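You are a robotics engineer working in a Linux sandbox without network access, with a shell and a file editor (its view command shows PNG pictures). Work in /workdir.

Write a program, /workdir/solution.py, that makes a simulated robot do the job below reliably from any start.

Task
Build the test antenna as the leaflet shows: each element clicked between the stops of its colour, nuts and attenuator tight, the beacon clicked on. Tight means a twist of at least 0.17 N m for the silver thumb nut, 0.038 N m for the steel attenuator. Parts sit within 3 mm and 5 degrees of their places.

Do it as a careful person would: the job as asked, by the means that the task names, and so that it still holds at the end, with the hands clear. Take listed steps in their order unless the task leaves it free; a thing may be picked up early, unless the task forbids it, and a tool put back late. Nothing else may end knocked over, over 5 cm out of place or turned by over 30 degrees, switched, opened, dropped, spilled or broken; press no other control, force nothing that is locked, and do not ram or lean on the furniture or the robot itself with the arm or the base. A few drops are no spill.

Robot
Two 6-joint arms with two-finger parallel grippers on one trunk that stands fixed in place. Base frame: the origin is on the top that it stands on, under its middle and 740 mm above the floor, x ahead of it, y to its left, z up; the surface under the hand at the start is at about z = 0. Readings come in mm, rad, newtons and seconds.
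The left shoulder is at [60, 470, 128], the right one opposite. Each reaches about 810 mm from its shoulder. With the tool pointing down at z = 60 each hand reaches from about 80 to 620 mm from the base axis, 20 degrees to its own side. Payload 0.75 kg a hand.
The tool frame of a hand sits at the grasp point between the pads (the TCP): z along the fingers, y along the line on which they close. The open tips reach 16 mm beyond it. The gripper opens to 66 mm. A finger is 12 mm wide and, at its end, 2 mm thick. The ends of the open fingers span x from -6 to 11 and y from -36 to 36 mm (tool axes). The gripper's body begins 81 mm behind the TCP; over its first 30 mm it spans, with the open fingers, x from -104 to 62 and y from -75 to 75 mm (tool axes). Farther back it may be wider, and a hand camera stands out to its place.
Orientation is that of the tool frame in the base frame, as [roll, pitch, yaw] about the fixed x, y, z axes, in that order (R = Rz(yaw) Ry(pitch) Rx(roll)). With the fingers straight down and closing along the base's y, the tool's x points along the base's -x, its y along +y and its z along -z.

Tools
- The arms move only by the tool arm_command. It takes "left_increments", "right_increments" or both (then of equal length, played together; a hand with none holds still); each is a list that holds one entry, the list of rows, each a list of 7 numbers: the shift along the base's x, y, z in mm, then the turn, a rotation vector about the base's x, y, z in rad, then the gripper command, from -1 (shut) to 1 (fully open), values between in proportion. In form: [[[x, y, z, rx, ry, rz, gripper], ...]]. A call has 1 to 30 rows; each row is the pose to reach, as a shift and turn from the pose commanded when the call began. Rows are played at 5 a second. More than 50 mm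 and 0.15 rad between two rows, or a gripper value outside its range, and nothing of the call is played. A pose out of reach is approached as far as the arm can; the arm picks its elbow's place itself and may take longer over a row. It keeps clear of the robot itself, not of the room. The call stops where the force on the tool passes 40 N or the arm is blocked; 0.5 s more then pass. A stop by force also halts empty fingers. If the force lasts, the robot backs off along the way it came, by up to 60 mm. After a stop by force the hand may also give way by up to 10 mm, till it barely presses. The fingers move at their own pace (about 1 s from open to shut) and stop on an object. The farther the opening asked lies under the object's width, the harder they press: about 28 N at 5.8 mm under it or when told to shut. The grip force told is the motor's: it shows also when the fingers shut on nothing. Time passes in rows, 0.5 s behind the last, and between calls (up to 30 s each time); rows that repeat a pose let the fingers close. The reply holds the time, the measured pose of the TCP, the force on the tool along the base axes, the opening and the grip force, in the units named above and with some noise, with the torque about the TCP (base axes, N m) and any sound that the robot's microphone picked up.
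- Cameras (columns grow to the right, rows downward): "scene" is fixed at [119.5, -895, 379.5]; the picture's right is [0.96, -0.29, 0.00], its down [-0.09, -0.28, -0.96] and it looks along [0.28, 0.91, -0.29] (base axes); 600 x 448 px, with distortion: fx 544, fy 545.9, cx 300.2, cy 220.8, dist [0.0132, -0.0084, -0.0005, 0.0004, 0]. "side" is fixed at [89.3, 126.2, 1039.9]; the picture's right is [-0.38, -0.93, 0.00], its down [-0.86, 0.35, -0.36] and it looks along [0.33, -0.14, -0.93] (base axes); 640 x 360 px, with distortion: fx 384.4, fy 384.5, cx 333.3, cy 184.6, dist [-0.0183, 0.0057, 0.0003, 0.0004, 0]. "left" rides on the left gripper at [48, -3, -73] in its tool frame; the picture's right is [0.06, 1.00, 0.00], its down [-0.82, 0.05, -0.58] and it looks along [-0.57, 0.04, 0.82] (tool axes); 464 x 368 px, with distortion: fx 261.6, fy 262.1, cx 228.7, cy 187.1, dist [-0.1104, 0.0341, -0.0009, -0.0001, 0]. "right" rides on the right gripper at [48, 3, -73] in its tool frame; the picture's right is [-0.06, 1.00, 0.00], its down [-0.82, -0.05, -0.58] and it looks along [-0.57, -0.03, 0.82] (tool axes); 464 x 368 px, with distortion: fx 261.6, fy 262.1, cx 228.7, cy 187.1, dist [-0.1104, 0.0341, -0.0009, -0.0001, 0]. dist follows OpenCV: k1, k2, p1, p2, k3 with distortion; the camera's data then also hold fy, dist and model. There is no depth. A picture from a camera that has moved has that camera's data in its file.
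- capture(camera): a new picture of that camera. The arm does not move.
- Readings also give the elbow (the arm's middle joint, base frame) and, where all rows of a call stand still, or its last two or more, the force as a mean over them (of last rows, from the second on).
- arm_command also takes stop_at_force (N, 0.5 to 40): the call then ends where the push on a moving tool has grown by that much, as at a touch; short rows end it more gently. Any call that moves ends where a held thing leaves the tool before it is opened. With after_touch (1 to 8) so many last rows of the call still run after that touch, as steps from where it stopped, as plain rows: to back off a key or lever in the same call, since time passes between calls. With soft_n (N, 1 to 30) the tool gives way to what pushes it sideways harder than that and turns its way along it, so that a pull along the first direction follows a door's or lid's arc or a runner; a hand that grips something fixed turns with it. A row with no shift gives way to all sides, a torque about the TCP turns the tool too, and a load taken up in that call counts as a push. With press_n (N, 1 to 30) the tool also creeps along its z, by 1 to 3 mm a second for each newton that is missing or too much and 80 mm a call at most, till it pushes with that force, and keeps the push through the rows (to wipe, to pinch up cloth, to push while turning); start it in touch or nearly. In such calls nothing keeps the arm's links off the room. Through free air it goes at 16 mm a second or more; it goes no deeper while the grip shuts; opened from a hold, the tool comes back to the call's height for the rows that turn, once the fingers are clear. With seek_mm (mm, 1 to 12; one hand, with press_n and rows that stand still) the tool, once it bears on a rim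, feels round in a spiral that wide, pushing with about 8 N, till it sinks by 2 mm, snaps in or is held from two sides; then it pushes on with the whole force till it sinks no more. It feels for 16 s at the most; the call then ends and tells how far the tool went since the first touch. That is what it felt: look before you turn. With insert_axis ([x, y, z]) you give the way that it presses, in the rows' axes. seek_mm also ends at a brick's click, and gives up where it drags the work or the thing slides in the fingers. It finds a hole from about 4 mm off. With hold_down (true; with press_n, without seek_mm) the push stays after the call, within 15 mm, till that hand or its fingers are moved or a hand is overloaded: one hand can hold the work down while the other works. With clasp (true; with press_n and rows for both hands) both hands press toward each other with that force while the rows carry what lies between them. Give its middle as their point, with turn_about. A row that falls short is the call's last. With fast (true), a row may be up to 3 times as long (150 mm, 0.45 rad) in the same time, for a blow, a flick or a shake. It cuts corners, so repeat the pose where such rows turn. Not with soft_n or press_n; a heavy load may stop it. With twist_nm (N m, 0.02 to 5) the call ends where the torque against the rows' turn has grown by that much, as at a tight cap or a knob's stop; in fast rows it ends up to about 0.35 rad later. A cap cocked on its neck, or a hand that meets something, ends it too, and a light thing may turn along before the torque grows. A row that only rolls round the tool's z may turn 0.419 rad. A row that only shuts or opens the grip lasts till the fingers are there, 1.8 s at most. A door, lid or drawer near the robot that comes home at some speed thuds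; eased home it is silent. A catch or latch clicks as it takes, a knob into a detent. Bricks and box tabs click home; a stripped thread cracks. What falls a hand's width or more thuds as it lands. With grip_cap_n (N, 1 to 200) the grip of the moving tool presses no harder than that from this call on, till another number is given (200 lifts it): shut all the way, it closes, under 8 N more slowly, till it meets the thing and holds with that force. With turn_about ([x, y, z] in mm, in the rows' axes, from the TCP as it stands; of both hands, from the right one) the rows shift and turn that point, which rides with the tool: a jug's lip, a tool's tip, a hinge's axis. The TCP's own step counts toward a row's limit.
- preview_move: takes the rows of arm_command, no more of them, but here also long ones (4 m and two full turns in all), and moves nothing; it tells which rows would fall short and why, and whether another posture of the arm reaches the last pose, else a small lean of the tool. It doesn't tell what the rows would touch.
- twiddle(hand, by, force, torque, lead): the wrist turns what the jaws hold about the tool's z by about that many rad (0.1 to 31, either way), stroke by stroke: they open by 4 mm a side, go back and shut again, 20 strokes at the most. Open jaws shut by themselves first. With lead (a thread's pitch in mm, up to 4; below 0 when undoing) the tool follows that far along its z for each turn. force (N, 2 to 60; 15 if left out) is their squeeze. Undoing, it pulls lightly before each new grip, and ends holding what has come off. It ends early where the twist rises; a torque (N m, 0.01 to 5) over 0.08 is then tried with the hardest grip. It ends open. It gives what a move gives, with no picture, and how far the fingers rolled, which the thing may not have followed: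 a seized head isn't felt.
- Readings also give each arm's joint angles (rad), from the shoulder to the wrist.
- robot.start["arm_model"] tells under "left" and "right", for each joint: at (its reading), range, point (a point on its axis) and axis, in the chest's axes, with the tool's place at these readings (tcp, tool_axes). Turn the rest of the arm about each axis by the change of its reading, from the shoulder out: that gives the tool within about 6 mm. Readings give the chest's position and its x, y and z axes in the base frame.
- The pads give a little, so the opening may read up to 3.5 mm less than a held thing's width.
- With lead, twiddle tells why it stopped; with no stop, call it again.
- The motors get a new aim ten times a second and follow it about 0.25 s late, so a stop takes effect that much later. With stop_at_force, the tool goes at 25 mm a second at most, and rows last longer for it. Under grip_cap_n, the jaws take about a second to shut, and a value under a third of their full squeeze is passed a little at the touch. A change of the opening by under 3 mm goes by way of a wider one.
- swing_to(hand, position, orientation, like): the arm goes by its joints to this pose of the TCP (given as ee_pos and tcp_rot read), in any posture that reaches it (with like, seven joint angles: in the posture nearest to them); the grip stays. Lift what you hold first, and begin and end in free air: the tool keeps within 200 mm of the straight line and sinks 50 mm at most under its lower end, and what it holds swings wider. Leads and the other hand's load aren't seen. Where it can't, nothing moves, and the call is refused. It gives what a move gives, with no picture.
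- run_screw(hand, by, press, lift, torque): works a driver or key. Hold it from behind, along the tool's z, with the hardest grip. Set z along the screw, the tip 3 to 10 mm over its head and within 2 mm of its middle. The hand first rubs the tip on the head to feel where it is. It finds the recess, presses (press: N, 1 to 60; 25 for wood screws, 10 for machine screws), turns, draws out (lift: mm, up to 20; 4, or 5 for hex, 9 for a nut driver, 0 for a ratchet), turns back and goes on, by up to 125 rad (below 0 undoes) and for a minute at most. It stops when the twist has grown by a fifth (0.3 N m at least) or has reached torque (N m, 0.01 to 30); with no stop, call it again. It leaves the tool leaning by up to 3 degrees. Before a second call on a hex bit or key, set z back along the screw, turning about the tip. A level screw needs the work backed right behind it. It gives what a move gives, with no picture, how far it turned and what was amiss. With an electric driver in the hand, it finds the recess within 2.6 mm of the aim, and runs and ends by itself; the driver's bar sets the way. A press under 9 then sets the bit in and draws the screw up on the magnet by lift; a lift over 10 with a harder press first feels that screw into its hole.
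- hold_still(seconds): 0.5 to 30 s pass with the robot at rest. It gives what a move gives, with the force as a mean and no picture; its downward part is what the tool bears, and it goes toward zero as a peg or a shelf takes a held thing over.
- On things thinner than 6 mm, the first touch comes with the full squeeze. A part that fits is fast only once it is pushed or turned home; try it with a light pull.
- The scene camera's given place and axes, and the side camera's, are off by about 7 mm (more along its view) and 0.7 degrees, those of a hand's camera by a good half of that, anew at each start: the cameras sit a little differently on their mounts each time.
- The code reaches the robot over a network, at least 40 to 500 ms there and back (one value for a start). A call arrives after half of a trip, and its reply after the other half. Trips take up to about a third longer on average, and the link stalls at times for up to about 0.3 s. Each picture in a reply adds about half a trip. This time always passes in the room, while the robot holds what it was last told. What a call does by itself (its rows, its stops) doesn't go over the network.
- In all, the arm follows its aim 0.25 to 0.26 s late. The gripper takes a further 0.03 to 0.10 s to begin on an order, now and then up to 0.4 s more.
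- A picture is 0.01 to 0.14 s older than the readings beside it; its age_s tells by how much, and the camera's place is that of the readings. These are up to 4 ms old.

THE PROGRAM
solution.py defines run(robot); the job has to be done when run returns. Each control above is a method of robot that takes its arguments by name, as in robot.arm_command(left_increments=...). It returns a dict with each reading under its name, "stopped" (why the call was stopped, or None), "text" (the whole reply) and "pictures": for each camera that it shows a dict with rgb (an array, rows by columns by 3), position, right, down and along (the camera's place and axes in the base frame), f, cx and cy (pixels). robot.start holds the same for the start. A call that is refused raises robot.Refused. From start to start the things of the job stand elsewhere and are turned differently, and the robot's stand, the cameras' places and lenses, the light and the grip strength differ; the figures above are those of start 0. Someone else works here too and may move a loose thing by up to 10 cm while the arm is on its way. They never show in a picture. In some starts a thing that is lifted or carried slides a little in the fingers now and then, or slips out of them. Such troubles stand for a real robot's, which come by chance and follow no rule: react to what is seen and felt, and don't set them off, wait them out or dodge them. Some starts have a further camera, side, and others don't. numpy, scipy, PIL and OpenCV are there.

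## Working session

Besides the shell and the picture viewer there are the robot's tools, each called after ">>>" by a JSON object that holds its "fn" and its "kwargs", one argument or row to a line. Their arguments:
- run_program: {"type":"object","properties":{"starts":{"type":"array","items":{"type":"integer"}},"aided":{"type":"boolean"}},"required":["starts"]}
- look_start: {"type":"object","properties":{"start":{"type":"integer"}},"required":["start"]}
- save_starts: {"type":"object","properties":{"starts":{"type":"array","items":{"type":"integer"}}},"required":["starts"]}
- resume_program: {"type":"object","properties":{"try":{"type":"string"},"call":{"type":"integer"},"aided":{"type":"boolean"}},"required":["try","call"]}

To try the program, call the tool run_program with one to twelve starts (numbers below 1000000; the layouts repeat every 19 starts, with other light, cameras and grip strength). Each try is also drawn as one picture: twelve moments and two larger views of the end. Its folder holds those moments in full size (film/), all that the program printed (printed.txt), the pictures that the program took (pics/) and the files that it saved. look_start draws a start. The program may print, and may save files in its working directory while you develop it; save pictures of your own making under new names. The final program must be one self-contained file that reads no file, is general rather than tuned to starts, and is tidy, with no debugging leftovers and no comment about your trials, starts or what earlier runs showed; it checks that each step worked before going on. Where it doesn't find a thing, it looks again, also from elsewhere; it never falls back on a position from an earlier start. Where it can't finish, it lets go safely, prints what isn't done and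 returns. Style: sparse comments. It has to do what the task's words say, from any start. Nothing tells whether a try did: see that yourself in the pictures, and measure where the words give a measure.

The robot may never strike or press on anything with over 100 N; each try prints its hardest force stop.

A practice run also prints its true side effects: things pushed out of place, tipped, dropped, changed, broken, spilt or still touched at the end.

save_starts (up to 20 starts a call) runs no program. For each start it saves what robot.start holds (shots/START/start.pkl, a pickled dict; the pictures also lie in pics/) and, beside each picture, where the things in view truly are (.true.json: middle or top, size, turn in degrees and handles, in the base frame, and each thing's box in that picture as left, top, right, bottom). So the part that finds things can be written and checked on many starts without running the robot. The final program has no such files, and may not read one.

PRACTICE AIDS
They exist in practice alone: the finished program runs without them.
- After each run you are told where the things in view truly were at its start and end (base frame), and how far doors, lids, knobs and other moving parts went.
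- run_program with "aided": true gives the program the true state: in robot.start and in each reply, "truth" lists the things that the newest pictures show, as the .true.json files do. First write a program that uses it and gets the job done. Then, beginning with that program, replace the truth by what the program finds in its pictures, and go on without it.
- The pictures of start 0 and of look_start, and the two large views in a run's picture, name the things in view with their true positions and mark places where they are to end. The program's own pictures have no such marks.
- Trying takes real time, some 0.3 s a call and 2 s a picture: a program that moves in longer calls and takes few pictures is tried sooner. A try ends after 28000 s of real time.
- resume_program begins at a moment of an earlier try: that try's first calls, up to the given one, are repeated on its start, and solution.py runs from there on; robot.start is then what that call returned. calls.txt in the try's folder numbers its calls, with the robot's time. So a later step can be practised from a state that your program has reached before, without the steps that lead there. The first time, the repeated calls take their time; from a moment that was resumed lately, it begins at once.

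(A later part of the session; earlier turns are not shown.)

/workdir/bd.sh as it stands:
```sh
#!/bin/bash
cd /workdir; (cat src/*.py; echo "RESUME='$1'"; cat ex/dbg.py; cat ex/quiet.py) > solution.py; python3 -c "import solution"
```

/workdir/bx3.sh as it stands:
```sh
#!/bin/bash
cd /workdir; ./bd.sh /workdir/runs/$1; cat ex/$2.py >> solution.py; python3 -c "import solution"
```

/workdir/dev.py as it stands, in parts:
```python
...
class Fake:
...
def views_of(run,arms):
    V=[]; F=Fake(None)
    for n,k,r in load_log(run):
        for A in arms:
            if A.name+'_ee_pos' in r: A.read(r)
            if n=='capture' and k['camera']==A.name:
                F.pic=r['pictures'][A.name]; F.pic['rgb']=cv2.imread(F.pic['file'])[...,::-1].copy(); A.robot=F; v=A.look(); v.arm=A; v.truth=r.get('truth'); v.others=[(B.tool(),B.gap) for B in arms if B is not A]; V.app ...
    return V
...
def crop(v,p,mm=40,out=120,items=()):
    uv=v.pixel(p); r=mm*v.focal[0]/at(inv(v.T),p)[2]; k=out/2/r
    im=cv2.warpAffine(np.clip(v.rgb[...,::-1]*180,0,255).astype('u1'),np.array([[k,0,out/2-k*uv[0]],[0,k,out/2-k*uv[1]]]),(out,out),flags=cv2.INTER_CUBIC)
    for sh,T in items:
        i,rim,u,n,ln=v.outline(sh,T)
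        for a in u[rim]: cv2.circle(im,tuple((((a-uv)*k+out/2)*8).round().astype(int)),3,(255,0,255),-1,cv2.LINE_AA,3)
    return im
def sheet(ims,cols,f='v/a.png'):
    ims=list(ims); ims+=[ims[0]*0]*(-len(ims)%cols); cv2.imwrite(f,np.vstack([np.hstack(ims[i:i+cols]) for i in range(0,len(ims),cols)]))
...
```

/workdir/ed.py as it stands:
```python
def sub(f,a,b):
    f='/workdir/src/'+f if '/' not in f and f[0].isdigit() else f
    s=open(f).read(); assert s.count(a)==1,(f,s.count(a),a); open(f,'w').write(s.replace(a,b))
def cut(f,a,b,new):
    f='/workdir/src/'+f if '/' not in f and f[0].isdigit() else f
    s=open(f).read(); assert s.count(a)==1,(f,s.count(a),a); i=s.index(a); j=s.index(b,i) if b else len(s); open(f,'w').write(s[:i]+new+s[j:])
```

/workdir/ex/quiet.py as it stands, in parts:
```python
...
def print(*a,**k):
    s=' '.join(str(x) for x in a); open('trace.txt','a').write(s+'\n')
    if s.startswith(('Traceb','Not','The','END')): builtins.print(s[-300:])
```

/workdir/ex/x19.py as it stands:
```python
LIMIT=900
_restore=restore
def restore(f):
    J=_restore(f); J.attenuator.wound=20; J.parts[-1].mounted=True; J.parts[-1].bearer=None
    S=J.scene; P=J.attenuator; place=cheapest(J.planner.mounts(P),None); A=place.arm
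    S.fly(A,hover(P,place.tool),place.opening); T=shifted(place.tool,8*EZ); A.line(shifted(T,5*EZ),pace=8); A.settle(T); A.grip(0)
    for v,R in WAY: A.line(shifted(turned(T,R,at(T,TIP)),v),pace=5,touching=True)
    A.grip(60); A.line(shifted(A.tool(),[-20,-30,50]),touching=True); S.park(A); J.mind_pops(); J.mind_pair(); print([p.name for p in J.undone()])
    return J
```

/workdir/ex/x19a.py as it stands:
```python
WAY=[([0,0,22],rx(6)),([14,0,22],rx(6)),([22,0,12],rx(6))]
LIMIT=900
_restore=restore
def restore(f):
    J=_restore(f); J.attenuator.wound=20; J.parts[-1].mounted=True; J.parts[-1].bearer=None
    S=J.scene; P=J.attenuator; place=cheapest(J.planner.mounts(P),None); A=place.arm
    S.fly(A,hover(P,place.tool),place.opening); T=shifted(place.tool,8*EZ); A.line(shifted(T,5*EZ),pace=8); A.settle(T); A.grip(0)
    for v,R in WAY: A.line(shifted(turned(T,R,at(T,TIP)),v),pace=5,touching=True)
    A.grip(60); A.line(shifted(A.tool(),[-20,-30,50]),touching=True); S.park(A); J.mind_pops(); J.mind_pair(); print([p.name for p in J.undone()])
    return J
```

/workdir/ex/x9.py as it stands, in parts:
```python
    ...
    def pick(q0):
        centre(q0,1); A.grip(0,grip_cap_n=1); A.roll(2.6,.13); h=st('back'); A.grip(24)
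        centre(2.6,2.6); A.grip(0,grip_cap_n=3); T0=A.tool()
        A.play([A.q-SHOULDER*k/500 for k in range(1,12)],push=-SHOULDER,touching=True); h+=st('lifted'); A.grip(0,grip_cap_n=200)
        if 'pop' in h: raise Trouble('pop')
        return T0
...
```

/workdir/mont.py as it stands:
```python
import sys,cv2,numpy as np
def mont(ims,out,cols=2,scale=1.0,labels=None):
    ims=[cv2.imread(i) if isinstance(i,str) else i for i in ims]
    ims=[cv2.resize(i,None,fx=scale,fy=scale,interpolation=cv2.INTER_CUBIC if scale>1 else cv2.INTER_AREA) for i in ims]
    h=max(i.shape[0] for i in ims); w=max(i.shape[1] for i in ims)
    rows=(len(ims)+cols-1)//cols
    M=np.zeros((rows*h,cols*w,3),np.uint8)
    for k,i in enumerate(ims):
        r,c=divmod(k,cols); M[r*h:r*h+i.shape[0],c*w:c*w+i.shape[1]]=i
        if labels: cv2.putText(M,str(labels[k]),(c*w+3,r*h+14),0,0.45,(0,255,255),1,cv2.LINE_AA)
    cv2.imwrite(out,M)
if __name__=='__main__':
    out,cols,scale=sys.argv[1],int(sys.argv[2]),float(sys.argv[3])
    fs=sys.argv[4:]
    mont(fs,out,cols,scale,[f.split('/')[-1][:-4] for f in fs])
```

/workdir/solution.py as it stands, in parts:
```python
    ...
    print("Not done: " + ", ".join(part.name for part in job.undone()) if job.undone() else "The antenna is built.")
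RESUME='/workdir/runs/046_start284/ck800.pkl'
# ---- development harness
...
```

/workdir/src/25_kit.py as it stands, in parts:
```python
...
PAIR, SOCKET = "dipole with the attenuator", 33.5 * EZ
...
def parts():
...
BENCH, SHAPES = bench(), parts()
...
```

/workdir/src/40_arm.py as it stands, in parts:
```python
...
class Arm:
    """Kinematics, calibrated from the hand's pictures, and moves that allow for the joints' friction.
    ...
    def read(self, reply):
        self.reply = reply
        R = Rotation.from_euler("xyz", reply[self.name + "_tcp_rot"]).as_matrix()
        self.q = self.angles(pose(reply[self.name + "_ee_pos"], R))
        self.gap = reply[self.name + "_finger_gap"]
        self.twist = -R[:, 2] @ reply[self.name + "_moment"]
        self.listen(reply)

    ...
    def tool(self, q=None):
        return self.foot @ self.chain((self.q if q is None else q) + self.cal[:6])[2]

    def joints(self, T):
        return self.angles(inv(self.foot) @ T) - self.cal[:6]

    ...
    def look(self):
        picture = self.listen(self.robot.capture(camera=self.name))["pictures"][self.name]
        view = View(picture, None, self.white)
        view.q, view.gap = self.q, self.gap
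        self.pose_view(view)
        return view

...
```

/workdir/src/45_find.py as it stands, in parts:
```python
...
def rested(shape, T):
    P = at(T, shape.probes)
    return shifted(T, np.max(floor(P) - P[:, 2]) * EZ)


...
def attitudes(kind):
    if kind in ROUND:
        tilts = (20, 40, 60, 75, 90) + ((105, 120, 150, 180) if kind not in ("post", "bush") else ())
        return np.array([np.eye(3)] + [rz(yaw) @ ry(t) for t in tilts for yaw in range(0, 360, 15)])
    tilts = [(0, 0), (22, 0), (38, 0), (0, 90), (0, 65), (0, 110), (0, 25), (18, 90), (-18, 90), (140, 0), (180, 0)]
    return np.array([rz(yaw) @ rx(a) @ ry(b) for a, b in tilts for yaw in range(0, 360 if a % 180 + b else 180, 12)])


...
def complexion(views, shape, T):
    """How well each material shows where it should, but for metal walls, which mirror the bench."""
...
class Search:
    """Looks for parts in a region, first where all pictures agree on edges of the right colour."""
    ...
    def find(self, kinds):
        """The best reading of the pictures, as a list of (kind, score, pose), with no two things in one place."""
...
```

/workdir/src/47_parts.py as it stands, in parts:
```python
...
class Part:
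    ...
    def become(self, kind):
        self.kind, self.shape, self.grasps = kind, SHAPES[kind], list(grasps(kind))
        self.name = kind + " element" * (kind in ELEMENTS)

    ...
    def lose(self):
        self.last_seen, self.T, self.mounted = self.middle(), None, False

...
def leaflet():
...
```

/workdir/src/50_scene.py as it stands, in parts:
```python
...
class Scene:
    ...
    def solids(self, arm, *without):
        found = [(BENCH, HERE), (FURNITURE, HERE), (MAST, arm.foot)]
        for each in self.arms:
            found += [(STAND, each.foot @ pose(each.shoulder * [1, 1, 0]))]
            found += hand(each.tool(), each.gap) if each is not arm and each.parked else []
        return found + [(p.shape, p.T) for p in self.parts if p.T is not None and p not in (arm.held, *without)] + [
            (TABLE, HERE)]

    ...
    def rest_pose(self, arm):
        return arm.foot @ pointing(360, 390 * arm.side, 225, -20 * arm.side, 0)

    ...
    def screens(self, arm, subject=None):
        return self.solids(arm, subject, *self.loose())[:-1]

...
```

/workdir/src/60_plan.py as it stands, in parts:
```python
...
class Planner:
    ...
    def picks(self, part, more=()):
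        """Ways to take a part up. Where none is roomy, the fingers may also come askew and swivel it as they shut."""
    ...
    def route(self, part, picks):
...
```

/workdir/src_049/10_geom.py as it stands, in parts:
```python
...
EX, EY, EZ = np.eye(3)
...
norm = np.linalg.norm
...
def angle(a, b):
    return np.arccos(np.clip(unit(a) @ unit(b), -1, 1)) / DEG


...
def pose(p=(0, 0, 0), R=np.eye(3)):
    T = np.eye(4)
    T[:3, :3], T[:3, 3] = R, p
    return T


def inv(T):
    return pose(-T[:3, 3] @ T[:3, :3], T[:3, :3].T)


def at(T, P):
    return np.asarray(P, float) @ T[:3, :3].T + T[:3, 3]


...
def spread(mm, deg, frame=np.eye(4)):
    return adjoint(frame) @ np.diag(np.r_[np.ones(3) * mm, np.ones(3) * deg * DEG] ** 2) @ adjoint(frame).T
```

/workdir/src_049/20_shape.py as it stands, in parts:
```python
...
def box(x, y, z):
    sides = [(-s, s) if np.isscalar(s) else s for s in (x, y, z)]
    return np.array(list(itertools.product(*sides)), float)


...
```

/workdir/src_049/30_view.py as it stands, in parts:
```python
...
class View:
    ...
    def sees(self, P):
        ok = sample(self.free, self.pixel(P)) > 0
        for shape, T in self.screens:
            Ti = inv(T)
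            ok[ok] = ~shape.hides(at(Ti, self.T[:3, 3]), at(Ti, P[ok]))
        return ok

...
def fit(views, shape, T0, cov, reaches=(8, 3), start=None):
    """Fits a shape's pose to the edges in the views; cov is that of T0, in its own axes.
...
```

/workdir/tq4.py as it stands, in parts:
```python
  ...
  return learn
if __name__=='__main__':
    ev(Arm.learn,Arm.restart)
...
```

```bash
cd /workdir && ls runs/054_start284 runs/054_start284/pics | head -120; cat runs/054_start284/trace.txt | tail -40; cat dev.py; cat ex/quiet.py
```

```text
runs/054_start284:
calls.txt
d0818_sight.jpg
film
film.png
log.pkl
pics
printed.txt
solution.py
trace.txt

runs/054_start284/pics:
1001_right.json
1001_right.png
1003_right.json
1003_right.png
1005_right.json
1005_right.png
1007_right.json
1007_right.png
1009_right.json
1009_right.png
1011_right.json
1011_right.png
1014_right.json
1014_right.png
1016_right.json
1016_right.png
1018_right.json
1018_right.png
1021_left.json
1021_left.png
1023_left.json
1023_left.png
1025_left.json
1025_left.png
1027_left.json
1027_left.png
1029_left.json
1029_left.png
1031_left.json
1031_left.png
1033_left.json
1033_left.png
1035_left.json
1035_left.png
1037_left.json
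1037_left.png
1039_left.json
1039_left.png
1041_left.json
1041_left.png
1043_left.json
1043_left.png
1045_left.json
1045_left.png
1047_left.json
1047_left.png
1050_left.json
1050_left.png
1053_right.json
1053_right.png
1055_right.json
1055_right.png
1057_right.json
1057_right.png
860_right.json
860_right.png
878_right.json
878_right.png
881_right.json
881_right.png
883_right.json
883_right.png
885_right.json
885_right.png
887_right.json
887_right.png
889_right.json
889_right.png
891_right.json
891_right.png
894_right.json
894_right.png
896_right.json
896_right.png
898_right.json
898_right.png
900_right.json
900_right.png
902_right.json
902_right.png
904_right.json
904_right.png
906_right.json
906_right.png
908_right.json
908_right.png
910_right.json
910_right.png
912_right.json
912_right.png
914_right.json
914_right.png
916_right.json
916_right.png
919_right.json
919_right.png
922_left.json
922_left.png
924_left.json
924_left.png
928_left.json
928_left.png
930_left.json
930_left.png
932_left.json
932_left.png
934_left.json
934_left.png
  913 found dipole with the attenuator 0.45 [311. 115.  31.] T104
Trouble: the dipole with the attenuator is nowhere to be seen
  918 in place 0.13 [369.  81.  89.] T24
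  931 found dipole with the attenuator 0.47 [311. 115.  30.] T106
  968 found dipole with the attenuator 0.37 [312. 115.  27.] T102
Traceback (most recent call last):
  File "solution.py", line 2020, in run
    try: _run(REC)
         ~~~~^^^^^
  File "solution.py", line 1956, in run
    stage()
    ~~~~~^^
  File "solution.py", line 1938, in build
    self.advance(part)
    ~~~~~~~~~~~~^^^^^^
  File "solution.py", line 1858, in advance
    return self.seek(part)
           ~~~~~~~~~^^^^^^
  File "solution.py", line 1828, in seek
    self.survey(REGION, distance)
    ~~~~~~~~~~~^^^^^^^^^^^^^^^^^^
  File "solution.py", line 1783, in survey
    new = scene.scan(scene.spots(np.clip(region, *REGION)), distance, views)
  File "solution.py", line 1339, in scan
    self.fly(view.arm, view.tool, OPEN)
    ~~~~~~~~^^^^^^^^^^^^^^^^^^^^^^^^^^^
  File "solution.py", line 1238, in fly
    arm.play(path, opening)
    ~~~~~~~~^^^^^^^^^^^^^^^
  File "solution.py", line 664, in play
    stop = self.send(steps, T, **options)
  File "solution.py", line 640, in send
    self.read(self.robot.arm_command(**{self.name + "_increments": [rows]}, **options))
              ~~~~~~~~~~~~~~~~~~~~~~^^^^^^^^^^^^^^^^^^^^^^^^^^^^^^^^^^^^^^^^^^^^^^^^^^
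  File "solution.py", line 1970, in call
    if time.time()-T00>LIMIT: raise RuntimeError('out of time')
                              ^^^^^^^^^^^^^^^^^^^^^^^^^^^^^^^^^
RuntimeError: out of time

END real 901 calls 992 t2271 cpu 255
import os; os.environ['OMP_NUM_THREADS']=os.environ['OPENBLAS_NUM_THREADS']='1'
import pickle,sys,time,json,glob
for f in sorted(glob.glob('/workdir/src/[1-8]*.py')): exec(compile(open(f).read(),f,'exec'))
from mont import mont
np.set_printoptions(precision=2, suppress=True, linewidth=200)
Y0=[-60,40,-110,-60,-60,-10,-60,-60,40,40,-60,-60,-10,40,40,-60,-110,-110,-110]
U=np.array([1,1,1,DEG,DEG,DEG])
def pics(r): return [dict(l,key=(r,i),y0=Y0[int(r.split('start')[1])%19]) for i,l in enumerate([l for l in pickle.load(open(f'runs/{r}/log.pkl','rb')) if l['kind']=='pic'])]
def draw(v,items,sc=2,mask=False):
    im=v.raw[...,::-1].copy()
    if mask: im[v.free==0]=im[v.free==0]//2+np.array([90,0,0],'u1')
    im=cv2.resize(im,None,fx=sc,fy=sc,interpolation=cv2.INTER_CUBIC)
    for sh,T in items:
        i,rim,uv,n,ln=v.outline(sh,T)
        for u,r in zip(uv,rim): cv2.circle(im,tuple((((u+.5)*sc-.5)*8).round().astype(int)),6,(255,0,255) if r else (255,255,0),-1,cv2.LINE_AA,3)
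    return im
class Fake:
    def __init__(s,start): s.start=start
    def capture(s,camera): return {'pictures':{camera:s.pic}}
def load_log(run):
    d=glob.glob(f'/workdir/runs/{run}')[0]; L=pickle.load(open(d+'/log.pkl','rb'))
    fs=sorted(glob.glob(d+'/pics/*.png'),key=lambda f:int(f.split('/')[-1].split('_')[0])); n=sum(l[0]=='capture' for l in L); fs=fs[len(fs)-n:]
    for l in L:
        if l[0]=='capture': l[2]['pictures'][l[1]['camera']]['file']=fs.pop(0)
    return L
def views_of(run,arms):
    V=[]; F=Fake(None)
    for n,k,r in load_log(run):
        for A in arms:
            if A.name+'_ee_pos' in r: A.read(r)
            if n=='capture' and k['camera']==A.name:
                F.pic=r['pictures'][A.name]; F.pic['rgb']=cv2.imread(F.pic['file'])[...,::-1].copy(); A.robot=F; v=A.look(); v.arm=A; v.truth=r.get('truth'); v.others=[(B.tool(),B.gap) for B in arms if B is not A]; V.append(v)
    return V
def unpack(f):
    arms=[]
    for d in pickle.load(open(f,'rb')):
        A=Arm.__new__(Arm); A.__dict__.update(d); A.adopt(A.cal); arms.append(A)
    return arms
def tri(*obs):
    M=np.zeros((3,3)); b=np.zeros(3)
    for v,uv in obs: d=v.rays([uv])[0]; P=np.eye(3)-np.outer(d,d); M+=P; b+=P@v.T[:3,3]
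    return np.linalg.solve(M,b)

KIND={'aluminium boom':'boom','black post':'post','cream bush':'bush','silver thumb nut':'nut','steel attenuator':'attenuator'}
def kind_of(n): return KIND.get(n,'beacon' if 'beacon' in n else n.split()[0])
def mkarms(D):
    arms=[]
    for d in D:
        A=Arm.__new__(Arm); A.__dict__.update(d); A.adopt(A.cal); A.held=None; arms.append(A)
    return arms
def mkviews(S,D):
    V=[]
    for d in D:
        v=View.__new__(View); v.__dict__.update(d); v.arm=A=[a for a in S.arms if a.name==d['arm']][0]
        v.traces={}; v.free=np.zeros(v.raw.shape[:2],'u1'); v.balance(A.white); A.pose_view(v); v.screens=S.solids(A,*S.parts)[:-1]; V.append(v)
    return V
def survey(n):
    d=pickle.load(open(sorted(glob.glob(f'/workdir/runs/*_start{n}/state_survey.pkl'))[-1],'rb'))
    S=Scene.__new__(Scene); S.arms=mkarms(d['arms']); S.parts=[]; S.rng=np.random.default_rng(0)
    for A in S.arms: A.parked=False
    tr=[]
    for t in d['truth']:
        t['kind']=kind_of(t['name'])
        if t['kind'] in SHAPES and not any(u['kind']==t['kind'] and norm(u['centre']-t['centre'])<8 for u in tr): tr.append(t)
    return S,mkviews(S,d['far']),tr,[(dict(t,kind=kind_of(t['name'])),mkviews(S,v)) for t,v in d['close']]
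def crop(v,p,mm=40,out=120,items=()):
    uv=v.pixel(p); r=mm*v.focal[0]/at(inv(v.T),p)[2]; k=out/2/r
    im=cv2.warpAffine(np.clip(v.rgb[...,::-1]*180,0,255).astype('u1'),np.array([[k,0,out/2-k*uv[0]],[0,k,out/2-k*uv[1]]]),(out,out),flags=cv2.INTER_CUBIC)
    for sh,T in items:
        i,rim,u,n,ln=v.outline(sh,T)
        for a in u[rim]: cv2.circle(im,tuple((((a-uv)*k+out/2)*8).round().astype(int)),3,(255,0,255),-1,cv2.LINE_AA,3)
    return im
def sheet(ims,cols,f='v/a.png'):
    ims=list(ims); ims+=[ims[0]*0]*(-len(ims)%cols); cv2.imwrite(f,np.vstack([np.hstack(ims[i:i+cols]) for i in range(0,len(ims),cols)]))
def label(im,t): cv2.putText(im,t,(2,11),0,.38,(0,255,255),1,cv2.LINE_AA); return im
SURV=[n for n in range(190,209) if n!=207]
import builtins
def print(*a,**k):
    s=' '.join(str(x) for x in a); open('trace.txt','a').write(s+'\n')
    if s.startswith(('Traceb','Not','The','END')): builtins.print(s[-300:])
```

```bash
cd /workdir && cat > pr.py <<'E'
from dev import *
def note(*a): pass
def load(run,ck):
    d=pickle.load(open('runs/'+ck,'rb')); S=Scene.__new__(Scene); S.parts=leaflet(); S.rng=np.random.default_rng(0); S.arms=[]
    for a in d['arms']:
        A=Arm.__new__(Arm); A.__dict__.update(a); A.held=A.grasp=None; A.pops=[]; A.clicks=0; S.arms.append(A); A.parked=False
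    for p,s in zip(S.parts,d['parts']): p.T,p.last_seen,p.mounted=s
    V=views_of(run,S.arms)
    return S,V
if __name__=='__main__':
  ims=[]
  for run,p in (('054_start284',[311,115,30]),('055_start284',[395,100,36])):
    S,V=load(run,'046_start284/ck800.pkl')
    S.parts[7].T=None; S.parts[-2].T=None
    for v in V: v.screens=S.screens(v.arm)
    p=np.array(p,float); sh=SHAPES[PAIR]
    near=sorted([v for v in V if v.sees(p[None]+box(9,9,(0,))).all()],key=lambda v:norm(v.T[:3,3]-p))[:6]
    f=Search(near,p[:2]+[[-45],[45]],S.solids(S.arms[0])[1:-1]).find([PAIR])
    print([(s,T[:3,3],angle(T[:3,2],EZ)) for k,s,T in f])
    T=f[0][2]
    T2,_,sc=fit(near[:4],sh,T,spread(2,3,pose(sh.middle)),(3,3))
    print('fit',sc,'compl',complexion(near[:4],sh,T),'rest',(rested(sh,T)-T)[2,3])
    ims+=[crop(v,at(T,sh.middle),50,260,[(sh,T)]) for v in near[:4]]
  sheet(ims,4)
E
python3 pr.py
```

```text
Traceback (most recent call last):
  File "/workdir/pr.py", line 13, in <module>
    S,V=load(run,'046_start284/ck800.pkl')
        ~~~~^^^^^^^^^^^^^^^^^^^^^^^^^^^^^^
  File "/workdir/pr.py", line 8, in load
    V=views_of(run,S.arms)
  File "/workdir/dev.py", line 28, in views_of
    for n,k,r in load_log(run):
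                 ~~~~~~~~^^^^^
  File "/workdir/dev.py", line 24, in load_log
    if l[0]=='capture': l[2]['pictures'][l[1]['camera']]['file']=fs.pop(0)
                        ~~~~^^^^^^^^^^^^
KeyError: 'pictures'
```

View /workdir/v/a.png

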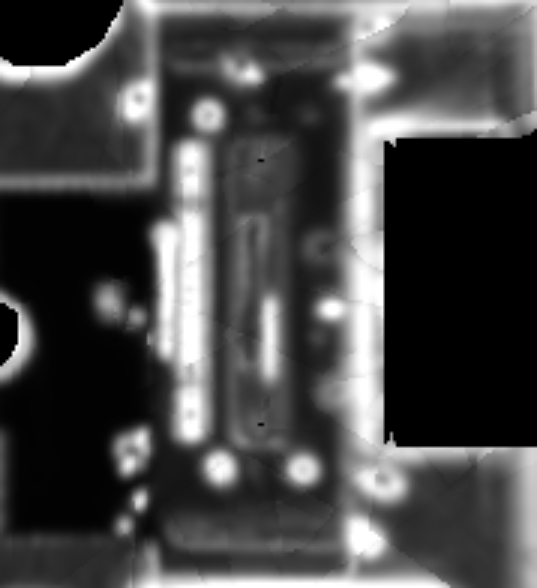

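```bash
cd /workdir && cat runs/054_start284/pics/1001_right.json | head -c 900; echo; python3 - <<'E'
import re
s=open('pr.py').read()
s=s.replace("    V=views_of(run,S.arms)\n","""    L=pickle.load(open(f'runs/{run}/log.pkl','rb')); fs=sorted(glob.glob(f'runs/{run}/pics/*.png'),key=lambda f:int(f.split('/')[-1].split('_')[0])); n=sum(l[0]=='capture' for l in L); fs=fs[len(fs)-n:]
    V=[]; F=Fake(None)
    for n,k,r in L:
        for A in S.arms:
            if A.name+'_ee_pos' in r: A.read(r)
            if n=='capture' and k['camera']==A.name:
                f=fs.pop(0); F.pic=json.load(open(f[:-3]+'json')); F.pic.setdefault('f',F.pic.get('fx')); F.pic['rgb']=cv2.imread(f)[...,::-1].copy(); A.robot=F; v=A.look(); v.arm=A; v.file=f; V.append(v)
""")
open('pr.py','w').write(s)
E
python3 pr.py
```

```text
{"position": [462.3, -396.9, 307.2], "right": [-0.9649, -0.0772, 0.2511], "down": [-0.0151, 0.9706, 0.2403], "along": [-0.2623, 0.228, -0.9377], "f": 261.6, "cx": 228.7, "cy": 187.1, "fy": 262.1, "dist": [-0.1104, 0.0341, -0.0009, -0.0001, 0], "model": "radial", "age_s": 0.038}Traceback (most recent call last):
  File "/workdir/pr.py", line 21, in <module>
    for v in V: v.screens=S.screens(v.arm)
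                          ~~~~~~~~~^^^^^^^
  File "/workdir/src/50_scene.py", line 112, in screens
    return self.solids(arm, subject, *self.loose())[:-1]
                                      ~~~~~~~~~~^^
  File "/workdir/src/50_scene.py", line 115, in loose
    return [part for part in self.parts if part.T is not None and not part.started()]
                                                                      ~~~~~~~~~~~~^^
  File "/workdir/src/47_parts.py", line 52, in started
    off = at(inv(self.goal()), self.T[:3, 3])
                 ~~~~~~~~~^^
  File "/workdir/src/47_parts.py", line 45, in goal
    return (self.bearer.T if self.bearer.mounted else self.bearer.goal()) @ self.seat
           ~~~~~~~~~~~~~~~~~~~~~~~~~~~~~~~~~~~~~~~~~~~~~~~~~~~~~~~~~~~~~~~^~~~~~~~~~~
ValueError: matmul: Input operand 0 does not have enough dimensions (has 0, gufunc core with signature (n?,k),(k,m?)->(n?,m?) requires 1)
```

```bash
cd /workdir && sed -i 's/S.parts\[7\].T=None; S.parts\[-2\].T=None/S.parts[7].lose(); S.parts[-2].lose()/' pr.py && python3 pr.py
```

```text
[(np.float64(0.39255484771503024), array([311.43, 114.93,  26.34]), np.float64(103.27132565089099))]
fit 0.5420093508378636 compl 0.747840398875584 rest 3.6818181809552506
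[(np.float64(0.47499513954498906), array([394.92, 100.95,  33.21]), np.float64(107.63859103544738))]
fit 0.6137467481909379 compl 0.755735833078299 rest 2.6373291346816146
```

View /workdir/v/a.png

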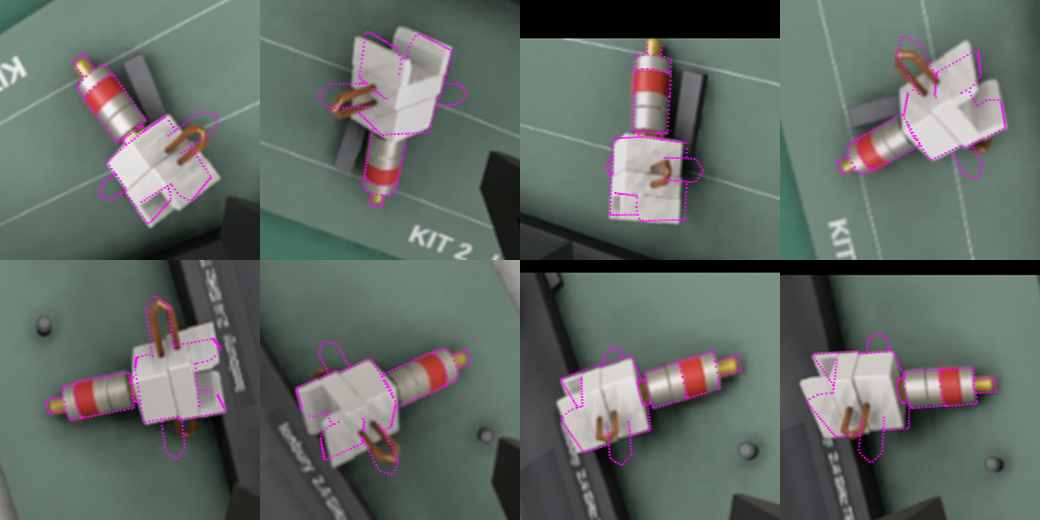

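```bash
cd /workdir && python3 - <<'E'
from ed import *
sub('src/45_find.py',"""(-18, 90), (140, 0), (180, 0)]
""","""(-18, 90), (140, 0), (180, 0)]
    tilts += [(roll, 103) for roll in (-60, -38, 38, 60) if kind in (PAIR, "white")]
""")
E
python3 pr.py
```

```text
[(np.float64(0.6592622773363538), array([310.23, 116.21,  33.31]), np.float64(110.03863255351717))]
fit 0.7304260442283309 compl 0.8150952386551031 rest 1.5211201876712366
[(np.float64(0.6889581274758645), array([396.08,  99.59,  37.93]), np.float64(112.53773963391781))]
fit 0.7734406997940918 compl 0.8414990971263044 rest -0.925984032640983
```

View /workdir/v/a.png

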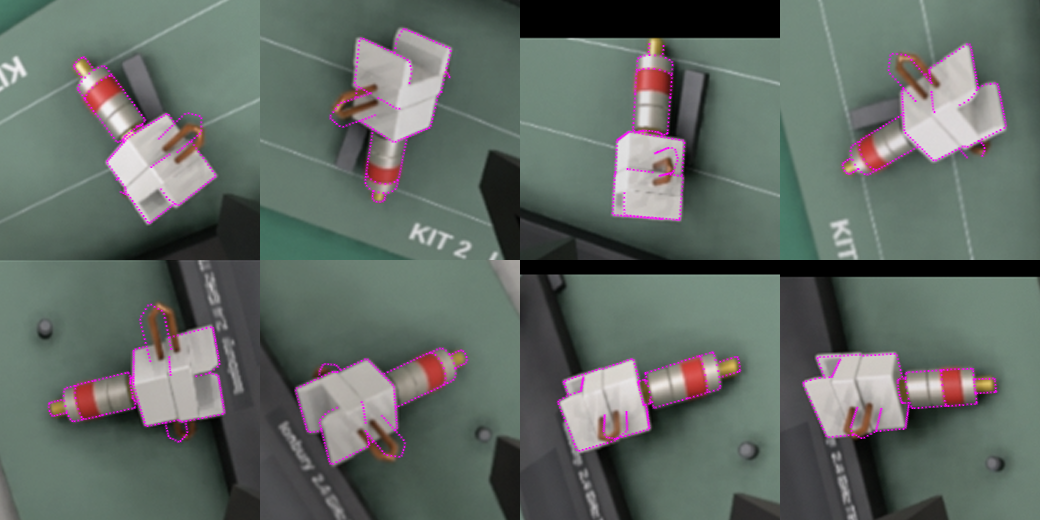

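```bash
cd /workdir && cat > pr2.py <<'E'
from pr import *
for run,p in (('054_start284',[311,115,30]),('055_start284',[395,100,36])):
    S,V=load(run,'046_start284/ck800.pkl')
    S.parts[7].lose(); S.parts[-2].lose()
    for v in V: v.screens=S.screens(v.arm)
    p=np.array(p,float); sh=SHAPES[PAIR]
    near=sorted([v for v in V if v.sees(p[None]+box(9,9,(0,))).all()],key=lambda v:norm(v.T[:3,3]-p))[:6]
    T=Search(near,p[:2]+[[-45],[45]],S.solids(S.arms[0])[1:-1]).find([PAIR])[0][2]
    P=S.parts[7]; S.parts.pop(-2); P.become(PAIR); P.T=T
    for A in S.arms: A.q=A.joints(S.rest_pose(A)); A.parked=True
    pl=Planner(S)
    for k in range(4):
        t=time.time(); pk=list(pl.picks(P)); r=pl.route(P,pk)
        print(run,len(pk),sorted((round(x.cost,1),x.grasp.pitch,x.arm.name[0]) for x in pk)[:8],'%.0fs'%(time.time()-t))
        if not r.pick: print('none'); break
        print('  ->',r.pick.arm.name,r.pick.grasp.pitch,r.pick.cost,r.place.cost,r.mounts)
        if r.mounts: break
        P.T=r.place.tool@inv(r.place.grasp.tool); print('   at',P.T[:3,3],angle(P.T[:3,2],EZ), P.T[:3,1])
E
python3 pr2.py
```

```text
054_start284 43 [(np.float64(3.7), 90, 'l'), (np.float64(3.7), 90, 'l'), (np.float64(3.7), 90, 'r'), (np.float64(3.8), 90, 'r'), (np.float64(4.0), 110, 'l'), (np.float64(4.0), 110, 'r'), (np.float64(4.7), 90, 'l'), (np.float64(4.7), 90, 'r')] 14s
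  -> left 90 3.729152238512241 3.714798888281508 False
   at [278.7  275.92  18.9 ] 90.0 [ 0.92 -0.38  0.  ]
054_start284 19 [(np.float64(2.0), 90, 'l'), (np.float64(2.0), 90, 'l'), (np.float64(2.2), 72, 'l'), (np.float64(2.2), 72, 'l'), (np.float64(2.2), 72, 'r'), (np.float64(2.3), 110, 'l'), (np.float64(2.6), 55, 'l'), (np.float64(2.6), 55, 'l')] 8s
  -> left 45 3.051322949710208 1.2685124654765898 False
   at [171.41 161.67   0.3 ] 0.00011459665254114654 [-0.66  0.75  0.  ]
054_start284 84 [(np.float64(0.4), 0, 'l'), (np.float64(0.4), 0, 'l'), (np.float64(0.4), 0, 'l'), (np.float64(0.4), 0, 'l'), (np.float64(0.4), 0, 'l'), (np.float64(0.4), 0, 'r'), (np.float64(0.4), 0, 'r'), (np.float64(0.4), 0, 'r')] 2s
  -> right 0 0.39026826834412504 2.273606223953299 True
055_start284 7 [(np.float64(4.5), 72, 'r'), (np.float64(5.5), 90, 'r'), (np.float64(5.8), 90, 'l'), (np.float64(6.0), 110, 'r'), (np.float64(7.1), 72, 'r'), (np.float64(8.0), 72, 'r'), (np.float64(10.3), 72, 'r')] 9s
  -> left 90 5.835583097248215 0.46595317141305975 False
   at [312.29 263.64  18.9 ] 90.0 [0. 1. 0.]
055_start284 13 [(np.float64(2.0), 90, 'l'), (np.float64(2.0), 90, 'l'), (np.float64(2.2), 72, 'l'), (np.float64(2.2), 72, 'l'), (np.float64(2.2), 110, 'l'), (np.float64(2.6), 55, 'l'), (np.float64(2.6), 55, 'l'), (np.float64(3.0), 45, 'l')] 10s
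  -> left 35 3.1714471429667803 0.9332012789111692 False
   at [171.41 161.67   0.3 ] 0.00011459347208369784 [-0.66  0.75  0.  ]
055_start284 84 [(np.float64(0.4), 0, 'l'), (np.float64(0.4), 0, 'l'), (np.float64(0.4), 0, 'l'), (np.float64(0.4), 0, 'l'), (np.float64(0.4), 0, 'l'), (np.float64(0.4), 0, 'r'), (np.float64(0.4), 0, 'r'), (np.float64(0.4), 0, 'r')] 2s
  -> right 0 0.39026826834412537 2.273606223953299 True
```

```bash
cd /workdir && sed -i 's/^LIMIT=900/LIMIT=800/' ex/x19.py && (echo "WAY=[([0,0,22],rx(3)),([-14,0,22],rx(3)),([-22,0,12],rx(3))]"; cat ex/x19.py) > ex/x19a.py; ./bx3.sh 046_start284/ck800.pkl x19a
```

```text
(no output)
```

>>> {"fn": "resume_program", "kwargs": {
  "try": "046_start284",
  "call": 800
}}

```text
start 284: the program ran to its end; ended at 1936 s after 104 calls; force stops 0; side effects: none; picture: runs/056_start284/film.png
truly, at the start (base frame, mm): aluminium boom middle [188.0, -63.0, 14.0], turned 100.0 degrees; black post middle [456.0, -15.0, 31.0], turned -134.0 degrees; cream bush middle [293.0, 64.0, 14.0], turned 123.0 degrees; black post middle [262.0, -183.0, 31.0], turned 122.0 degrees; cream bush middle [281.0, -255.0, 14.0], turned -91.0 degrees; silver thumb nut middle [295.0, 126.0, 15.0], turned -90.0 degrees; silver thumb nut middle [295.0, -346.0, 15.0], turned -90.0 degrees; black reflector middle [182.0, -330.0, 16.0], turned -20.0 degrees; white dipole middle [438.0, 138.0, 28.0], turned 114.0 degrees; brown director middle [368.0, -396.0, 24.0], turned -63.0 degrees; red director middle [534.0, 142.0, 16.0], turned -65.0 degrees; orange director middle [239.0, -334.0, 24.0], turned -120.0 degrees; yellow director middle [176.0, 216.0, 16.0], turned 79.0 degrees; green director middle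 [240.0, -448.0, 24.0], turned 4.0 degrees; blue director middle [293.0, -81.0, 24.0], turned -72.0 degrees; purple director middle [304.0, 175.0, 24.0], turned -128.0 degrees
truly, at the end (base frame, mm): aluminium boom middle [365.0, -111.0, 89.0], turned -90.0 degrees; black post middle [366.0, 65.0, 45.0], turned 133.0 degrees; cream bush middle [365.0, 65.0, 74.0], turned -146.0 degrees; black post middle [365.0, -286.0, 45.0], turned 94.0 degrees; cream bush middle [364.0, -286.0, 74.0], turned 177.0 degrees; silver thumb nut middle [365.0, 66.0, 102.0], turned 13.0 degrees; silver thumb nut middle [365.0, -286.0, 102.0], turned -47.0 degrees; black reflector middle [366.0, 27.0, 102.0], turned 90.0 degrees; white dipole middle [365.0, -9.0, 105.0], turned -90.0 degrees; brown director middle [365.0, -47.0, 102.0], turned 91.0 degrees; red director middle [365.0, -81.0, 102.0], turned 91.0 degrees; orange director middle [365.0, -115.0, 102.0], turned 90.0 degrees; yellow director middle [365.0, -149.0, 102.0], turned -92.0 degrees; green director middle [365.0, -183.0, 102.0], turned -92.0 degrees; blue director middle [365.0, -217.0, 102.0], turned -90.0 degrees; purple director middle [365.0, -251.0, 102.0], turned -89.0 degrees
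The antenna is built.
END real 329 calls 904 t1936 cpu 104
```

```bash
cd /workdir && cat runs/056_start284/trace.txt | cut -c1-130; (echo "WAY=[([0,0,22],rx(6)),([14,0,22],rx(6)),([22,0,12],rx(6))]"; cat ex/x19.py) > ex/x19a.py; ./bx3.sh 046_start284/ck800.pkl x19a
```

```text
   HEARD 808 pop
['dipole with the attenuator']
  818 sight 0.13 -0.9,-0.7,-0.9 r -0.2,0.0,-0.7
Trouble: the dipole with the attenuator is no longer where it was
  823 in place 0.18 [367.  80. 107.] T102
  835 found dipole with the attenuator 0.57 [306. 117.  38.] T109
835 t1733 carry dipole with the attenuator False right p90 c3.7/3.6 o18 [262. 108.  22.] [160.  21.  10.]
  837 sight 0.66 0.1,-0.4,-0.3 r 1.0,-5.1,0.6
  839 sight 0.65 0.4,-0.1,-0.3 r 0.3,-0.8,-0.6
  842 grip -1.1,0.6,0.1 F 0,0,0 M-0.05 q1.28 g 12.4 pop
  846 hold 0.62 -0.3,0.0,0.9 r 1.3,-0.9,-0.2
  848 down 0.1,0.3,0.1 F 2,0,5 M0.05 q2.48 g 12.4 pop
  851 sight 0.45 2.1,2.6,-0.3 r -4.7,2.5,-2.7
Trouble: the dipole with the attenuator is no longer where it was
  862 found dipole with the attenuator 0.61 [141. -19.  16.] T98
862 t1828 carry dipole with the attenuator False left p55 c3.5/2.0 o18 [162.  22.   8.] [127. -13.  47.]
  865 sight 0.56 0.5,0.4,-0.1 r -1.8,-2.9,0.8
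  867 sight 0.50 -0.4,-0.3,-0.2 r 0.6,-0.3,0.1
  871 grip 0.5,-0.1,-0.0 F 0,-1,1 M0.01 q-1.62 g 12.4 snap
  875 hold 0.78 0.6,0.4,-0.7 r 0.2,-0.1,-1.0
  877 down -0.6,-0.3,-0.6 F 2,-2,8 M-0.03 q1.29 g 12.4 snap
  880 sight 0.70 -0.3,-0.8,0.1 r -0.0,-0.2,1.3
880 t1888 carry dipole with the attenuator True right p0 c0.3/2.2 o18 [128. -13.  18.] [365. 102. 104.]
  883 sight 0.79 -0.1,-0.6,0.8 r -0.0,0.0,1.3
  885 sight 0.74 -0.3,-0.4,0.5 r 0.1,0.2,0.2
  890 grip 0.7,0.3,0.5 F -0,-3,0 M0.01 q-0.96 g 21.0 pop
  893 hold 0.81 0.0,0.1,0.5 r 0.2,-0.6,-0.2
  893 aim 0.82 0.0,-1.3,0.7 r -0.0,-0.0,-0.1
  897 over 0.4,0.1,11.0 F 2,3,1 M0.01 q-2.11 g 21.0 pop
  898 lower 2 0.6,0.2,1.4 F 10,18,3 M-0.02 q-2.11 g 21.0 
  899 bear 4 0.6,0.3,0.1 F -9,-13,1 M0.01 q-2.11 g 21.0 snap
  902 confirm 0.80 0.6,-1.1,0.1 r 0.0,0.0,0.7
The antenna is built.
END real 329 calls 904 t1936 cpu 104
```

>>> {"fn": "resume_program", "kwargs": {
  "try": "046_start284",
  "call": 800
}}

```text
start 284: the program ran to its end; ended at 1881 s after 91 calls; force stops 0; side effects: none; picture: runs/057_start284/film.png
truly, at the start (base frame, mm): aluminium boom middle [188.0, -63.0, 14.0], turned 100.0 degrees; black post middle [456.0, -15.0, 31.0], turned -134.0 degrees; cream bush middle [293.0, 64.0, 14.0], turned 123.0 degrees; black post middle [262.0, -183.0, 31.0], turned 122.0 degrees; cream bush middle [281.0, -255.0, 14.0], turned -91.0 degrees; silver thumb nut middle [295.0, 126.0, 15.0], turned -90.0 degrees; silver thumb nut middle [295.0, -346.0, 15.0], turned -90.0 degrees; black reflector middle [182.0, -330.0, 16.0], turned -20.0 degrees; white dipole middle [438.0, 138.0, 28.0], turned 114.0 degrees; brown director middle [368.0, -396.0, 24.0], turned -63.0 degrees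; red director middle [534.0, 142.0, 16.0], turned -65.0 degrees; orange director middle [239.0, -334.0, 24.0], turned -120.0 degrees; yellow director middle [176.0, 216.0, 16.0], turned 79.0 degrees; green director middle [240.0, -448.0, 24.0], turned 4.0 degrees; blue director middle [293.0, -81.0, 24.0], turned -72.0 degrees; purple director middle [304.0, 175.0, 24.0], turned -128.0 degrees
truly, at the end (base frame, mm): aluminium boom middle [365.0, -111.0, 89.0], turned -90.0 degrees; black post middle [366.0, 65.0, 45.0], turned 133.0 degrees; cream bush middle [365.0, 65.0, 74.0], turned -146.0 degrees; black post middle [365.0, -286.0, 45.0], turned 94.0 degrees; cream bush middle [364.0, -286.0, 74.0], turned 177.0 degrees; silver thumb nut middle [365.0, 66.0, 102.0], turned 13.0 degrees; silver thumb nut middle [365.0, -286.0, 102.0], turned -47.0 degrees; black reflector middle [365.0, 27.0, 102.0], turned 90.0 degrees; white dipole middle [365.0, -9.0, 105.0], turned -90.0 degrees; brown director middle [365.0, -47.0, 102.0], turned 91.0 degrees; red director middle [365.0, -81.0, 102.0], turned 91.0 degrees; orange director middle [365.0, -115.0, 102.0], turned 90.0 degrees; yellow director middle [365.0, -149.0, 102.0], turned -92.0 degrees; green director middle [365.0, -183.0, 102.0], turned -92.0 degrees; blue director middle [365.0, -217.0, 102.0], turned -90.0 degrees; purple director middle [365.0, -251.0, 102.0], turned -89.0 degrees
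The antenna is built.
END real 231 calls 891 t1881 cpu 57
```

```bash
cd /workdir && cat runs/057_start284/trace.txt | cut -c1-130 | grep -v '^  [0-9]* \(sight\|hold\)'; rm -rf src_058; cp -r src src_058; ./bd.sh
```

```text
   HEARD 805 pop
['dipole with the attenuator']
Trouble: the dipole with the attenuator is no longer where it was
  820 in place 0.16 [364. 121.  99.] T93
  832 found dipole with the attenuator 0.65 [416.  68.  23.] T98
832 t1716 carry dipole with the attenuator False right p90 c5.8/0.8 o20 [463.  75.  15.] [273. 159.  18.]
  842 grip 1.0,0.7,3.2 F 5,6,2 M0.02 q-2.13 g 11.5 pop
  848 down -0.4,-0.3,0.6 F -2,-3,5 M0.01 q1.63 g 11.1 pop
851 t1777 carry dipole with the attenuator False left p55 c2.9/1.6 o18 [272. 160.  17.] [180. 169.  47.]
  860 grip -0.1,-0.6,1.0 F 2,-5,0 M-0.02 q-1.14 g 12.6 snap
  866 down 0.5,-0.5,0.2 F 1,-0,4 M0.05 q-2.28 g 12.6 snap
869 t1828 carry dipole with the attenuator True right p0 c0.3/2.2 o18 [180. 167.  18.] [365. 102. 104.]
  876 grip 0.1,-1.6,-0.3 F -1,-7,1 M0.01 q2.21 g 20.9 pop
  880 aim 0.78 -0.2,-1.2,0.6 r -0.1,-0.0,-0.1
  884 over 0.2,0.1,11.9 F -5,-9,-3 M0.01 q-2.11 g 20.9 pop
  885 lower 2 -0.0,-0.1,1.5 F 11,16,3 M-0.02 q-2.11 g 20.9 
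  886 bear 4 0.5,0.1,0.1 F -0,-1,7 M-0.00 q-2.10 g 20.9 snap
  889 confirm 0.79 0.6,-0.7,0.7 r -0.1,-0.1,0.1
The antenna is built.
END real 231 calls 891 t1881 cpu 57
```

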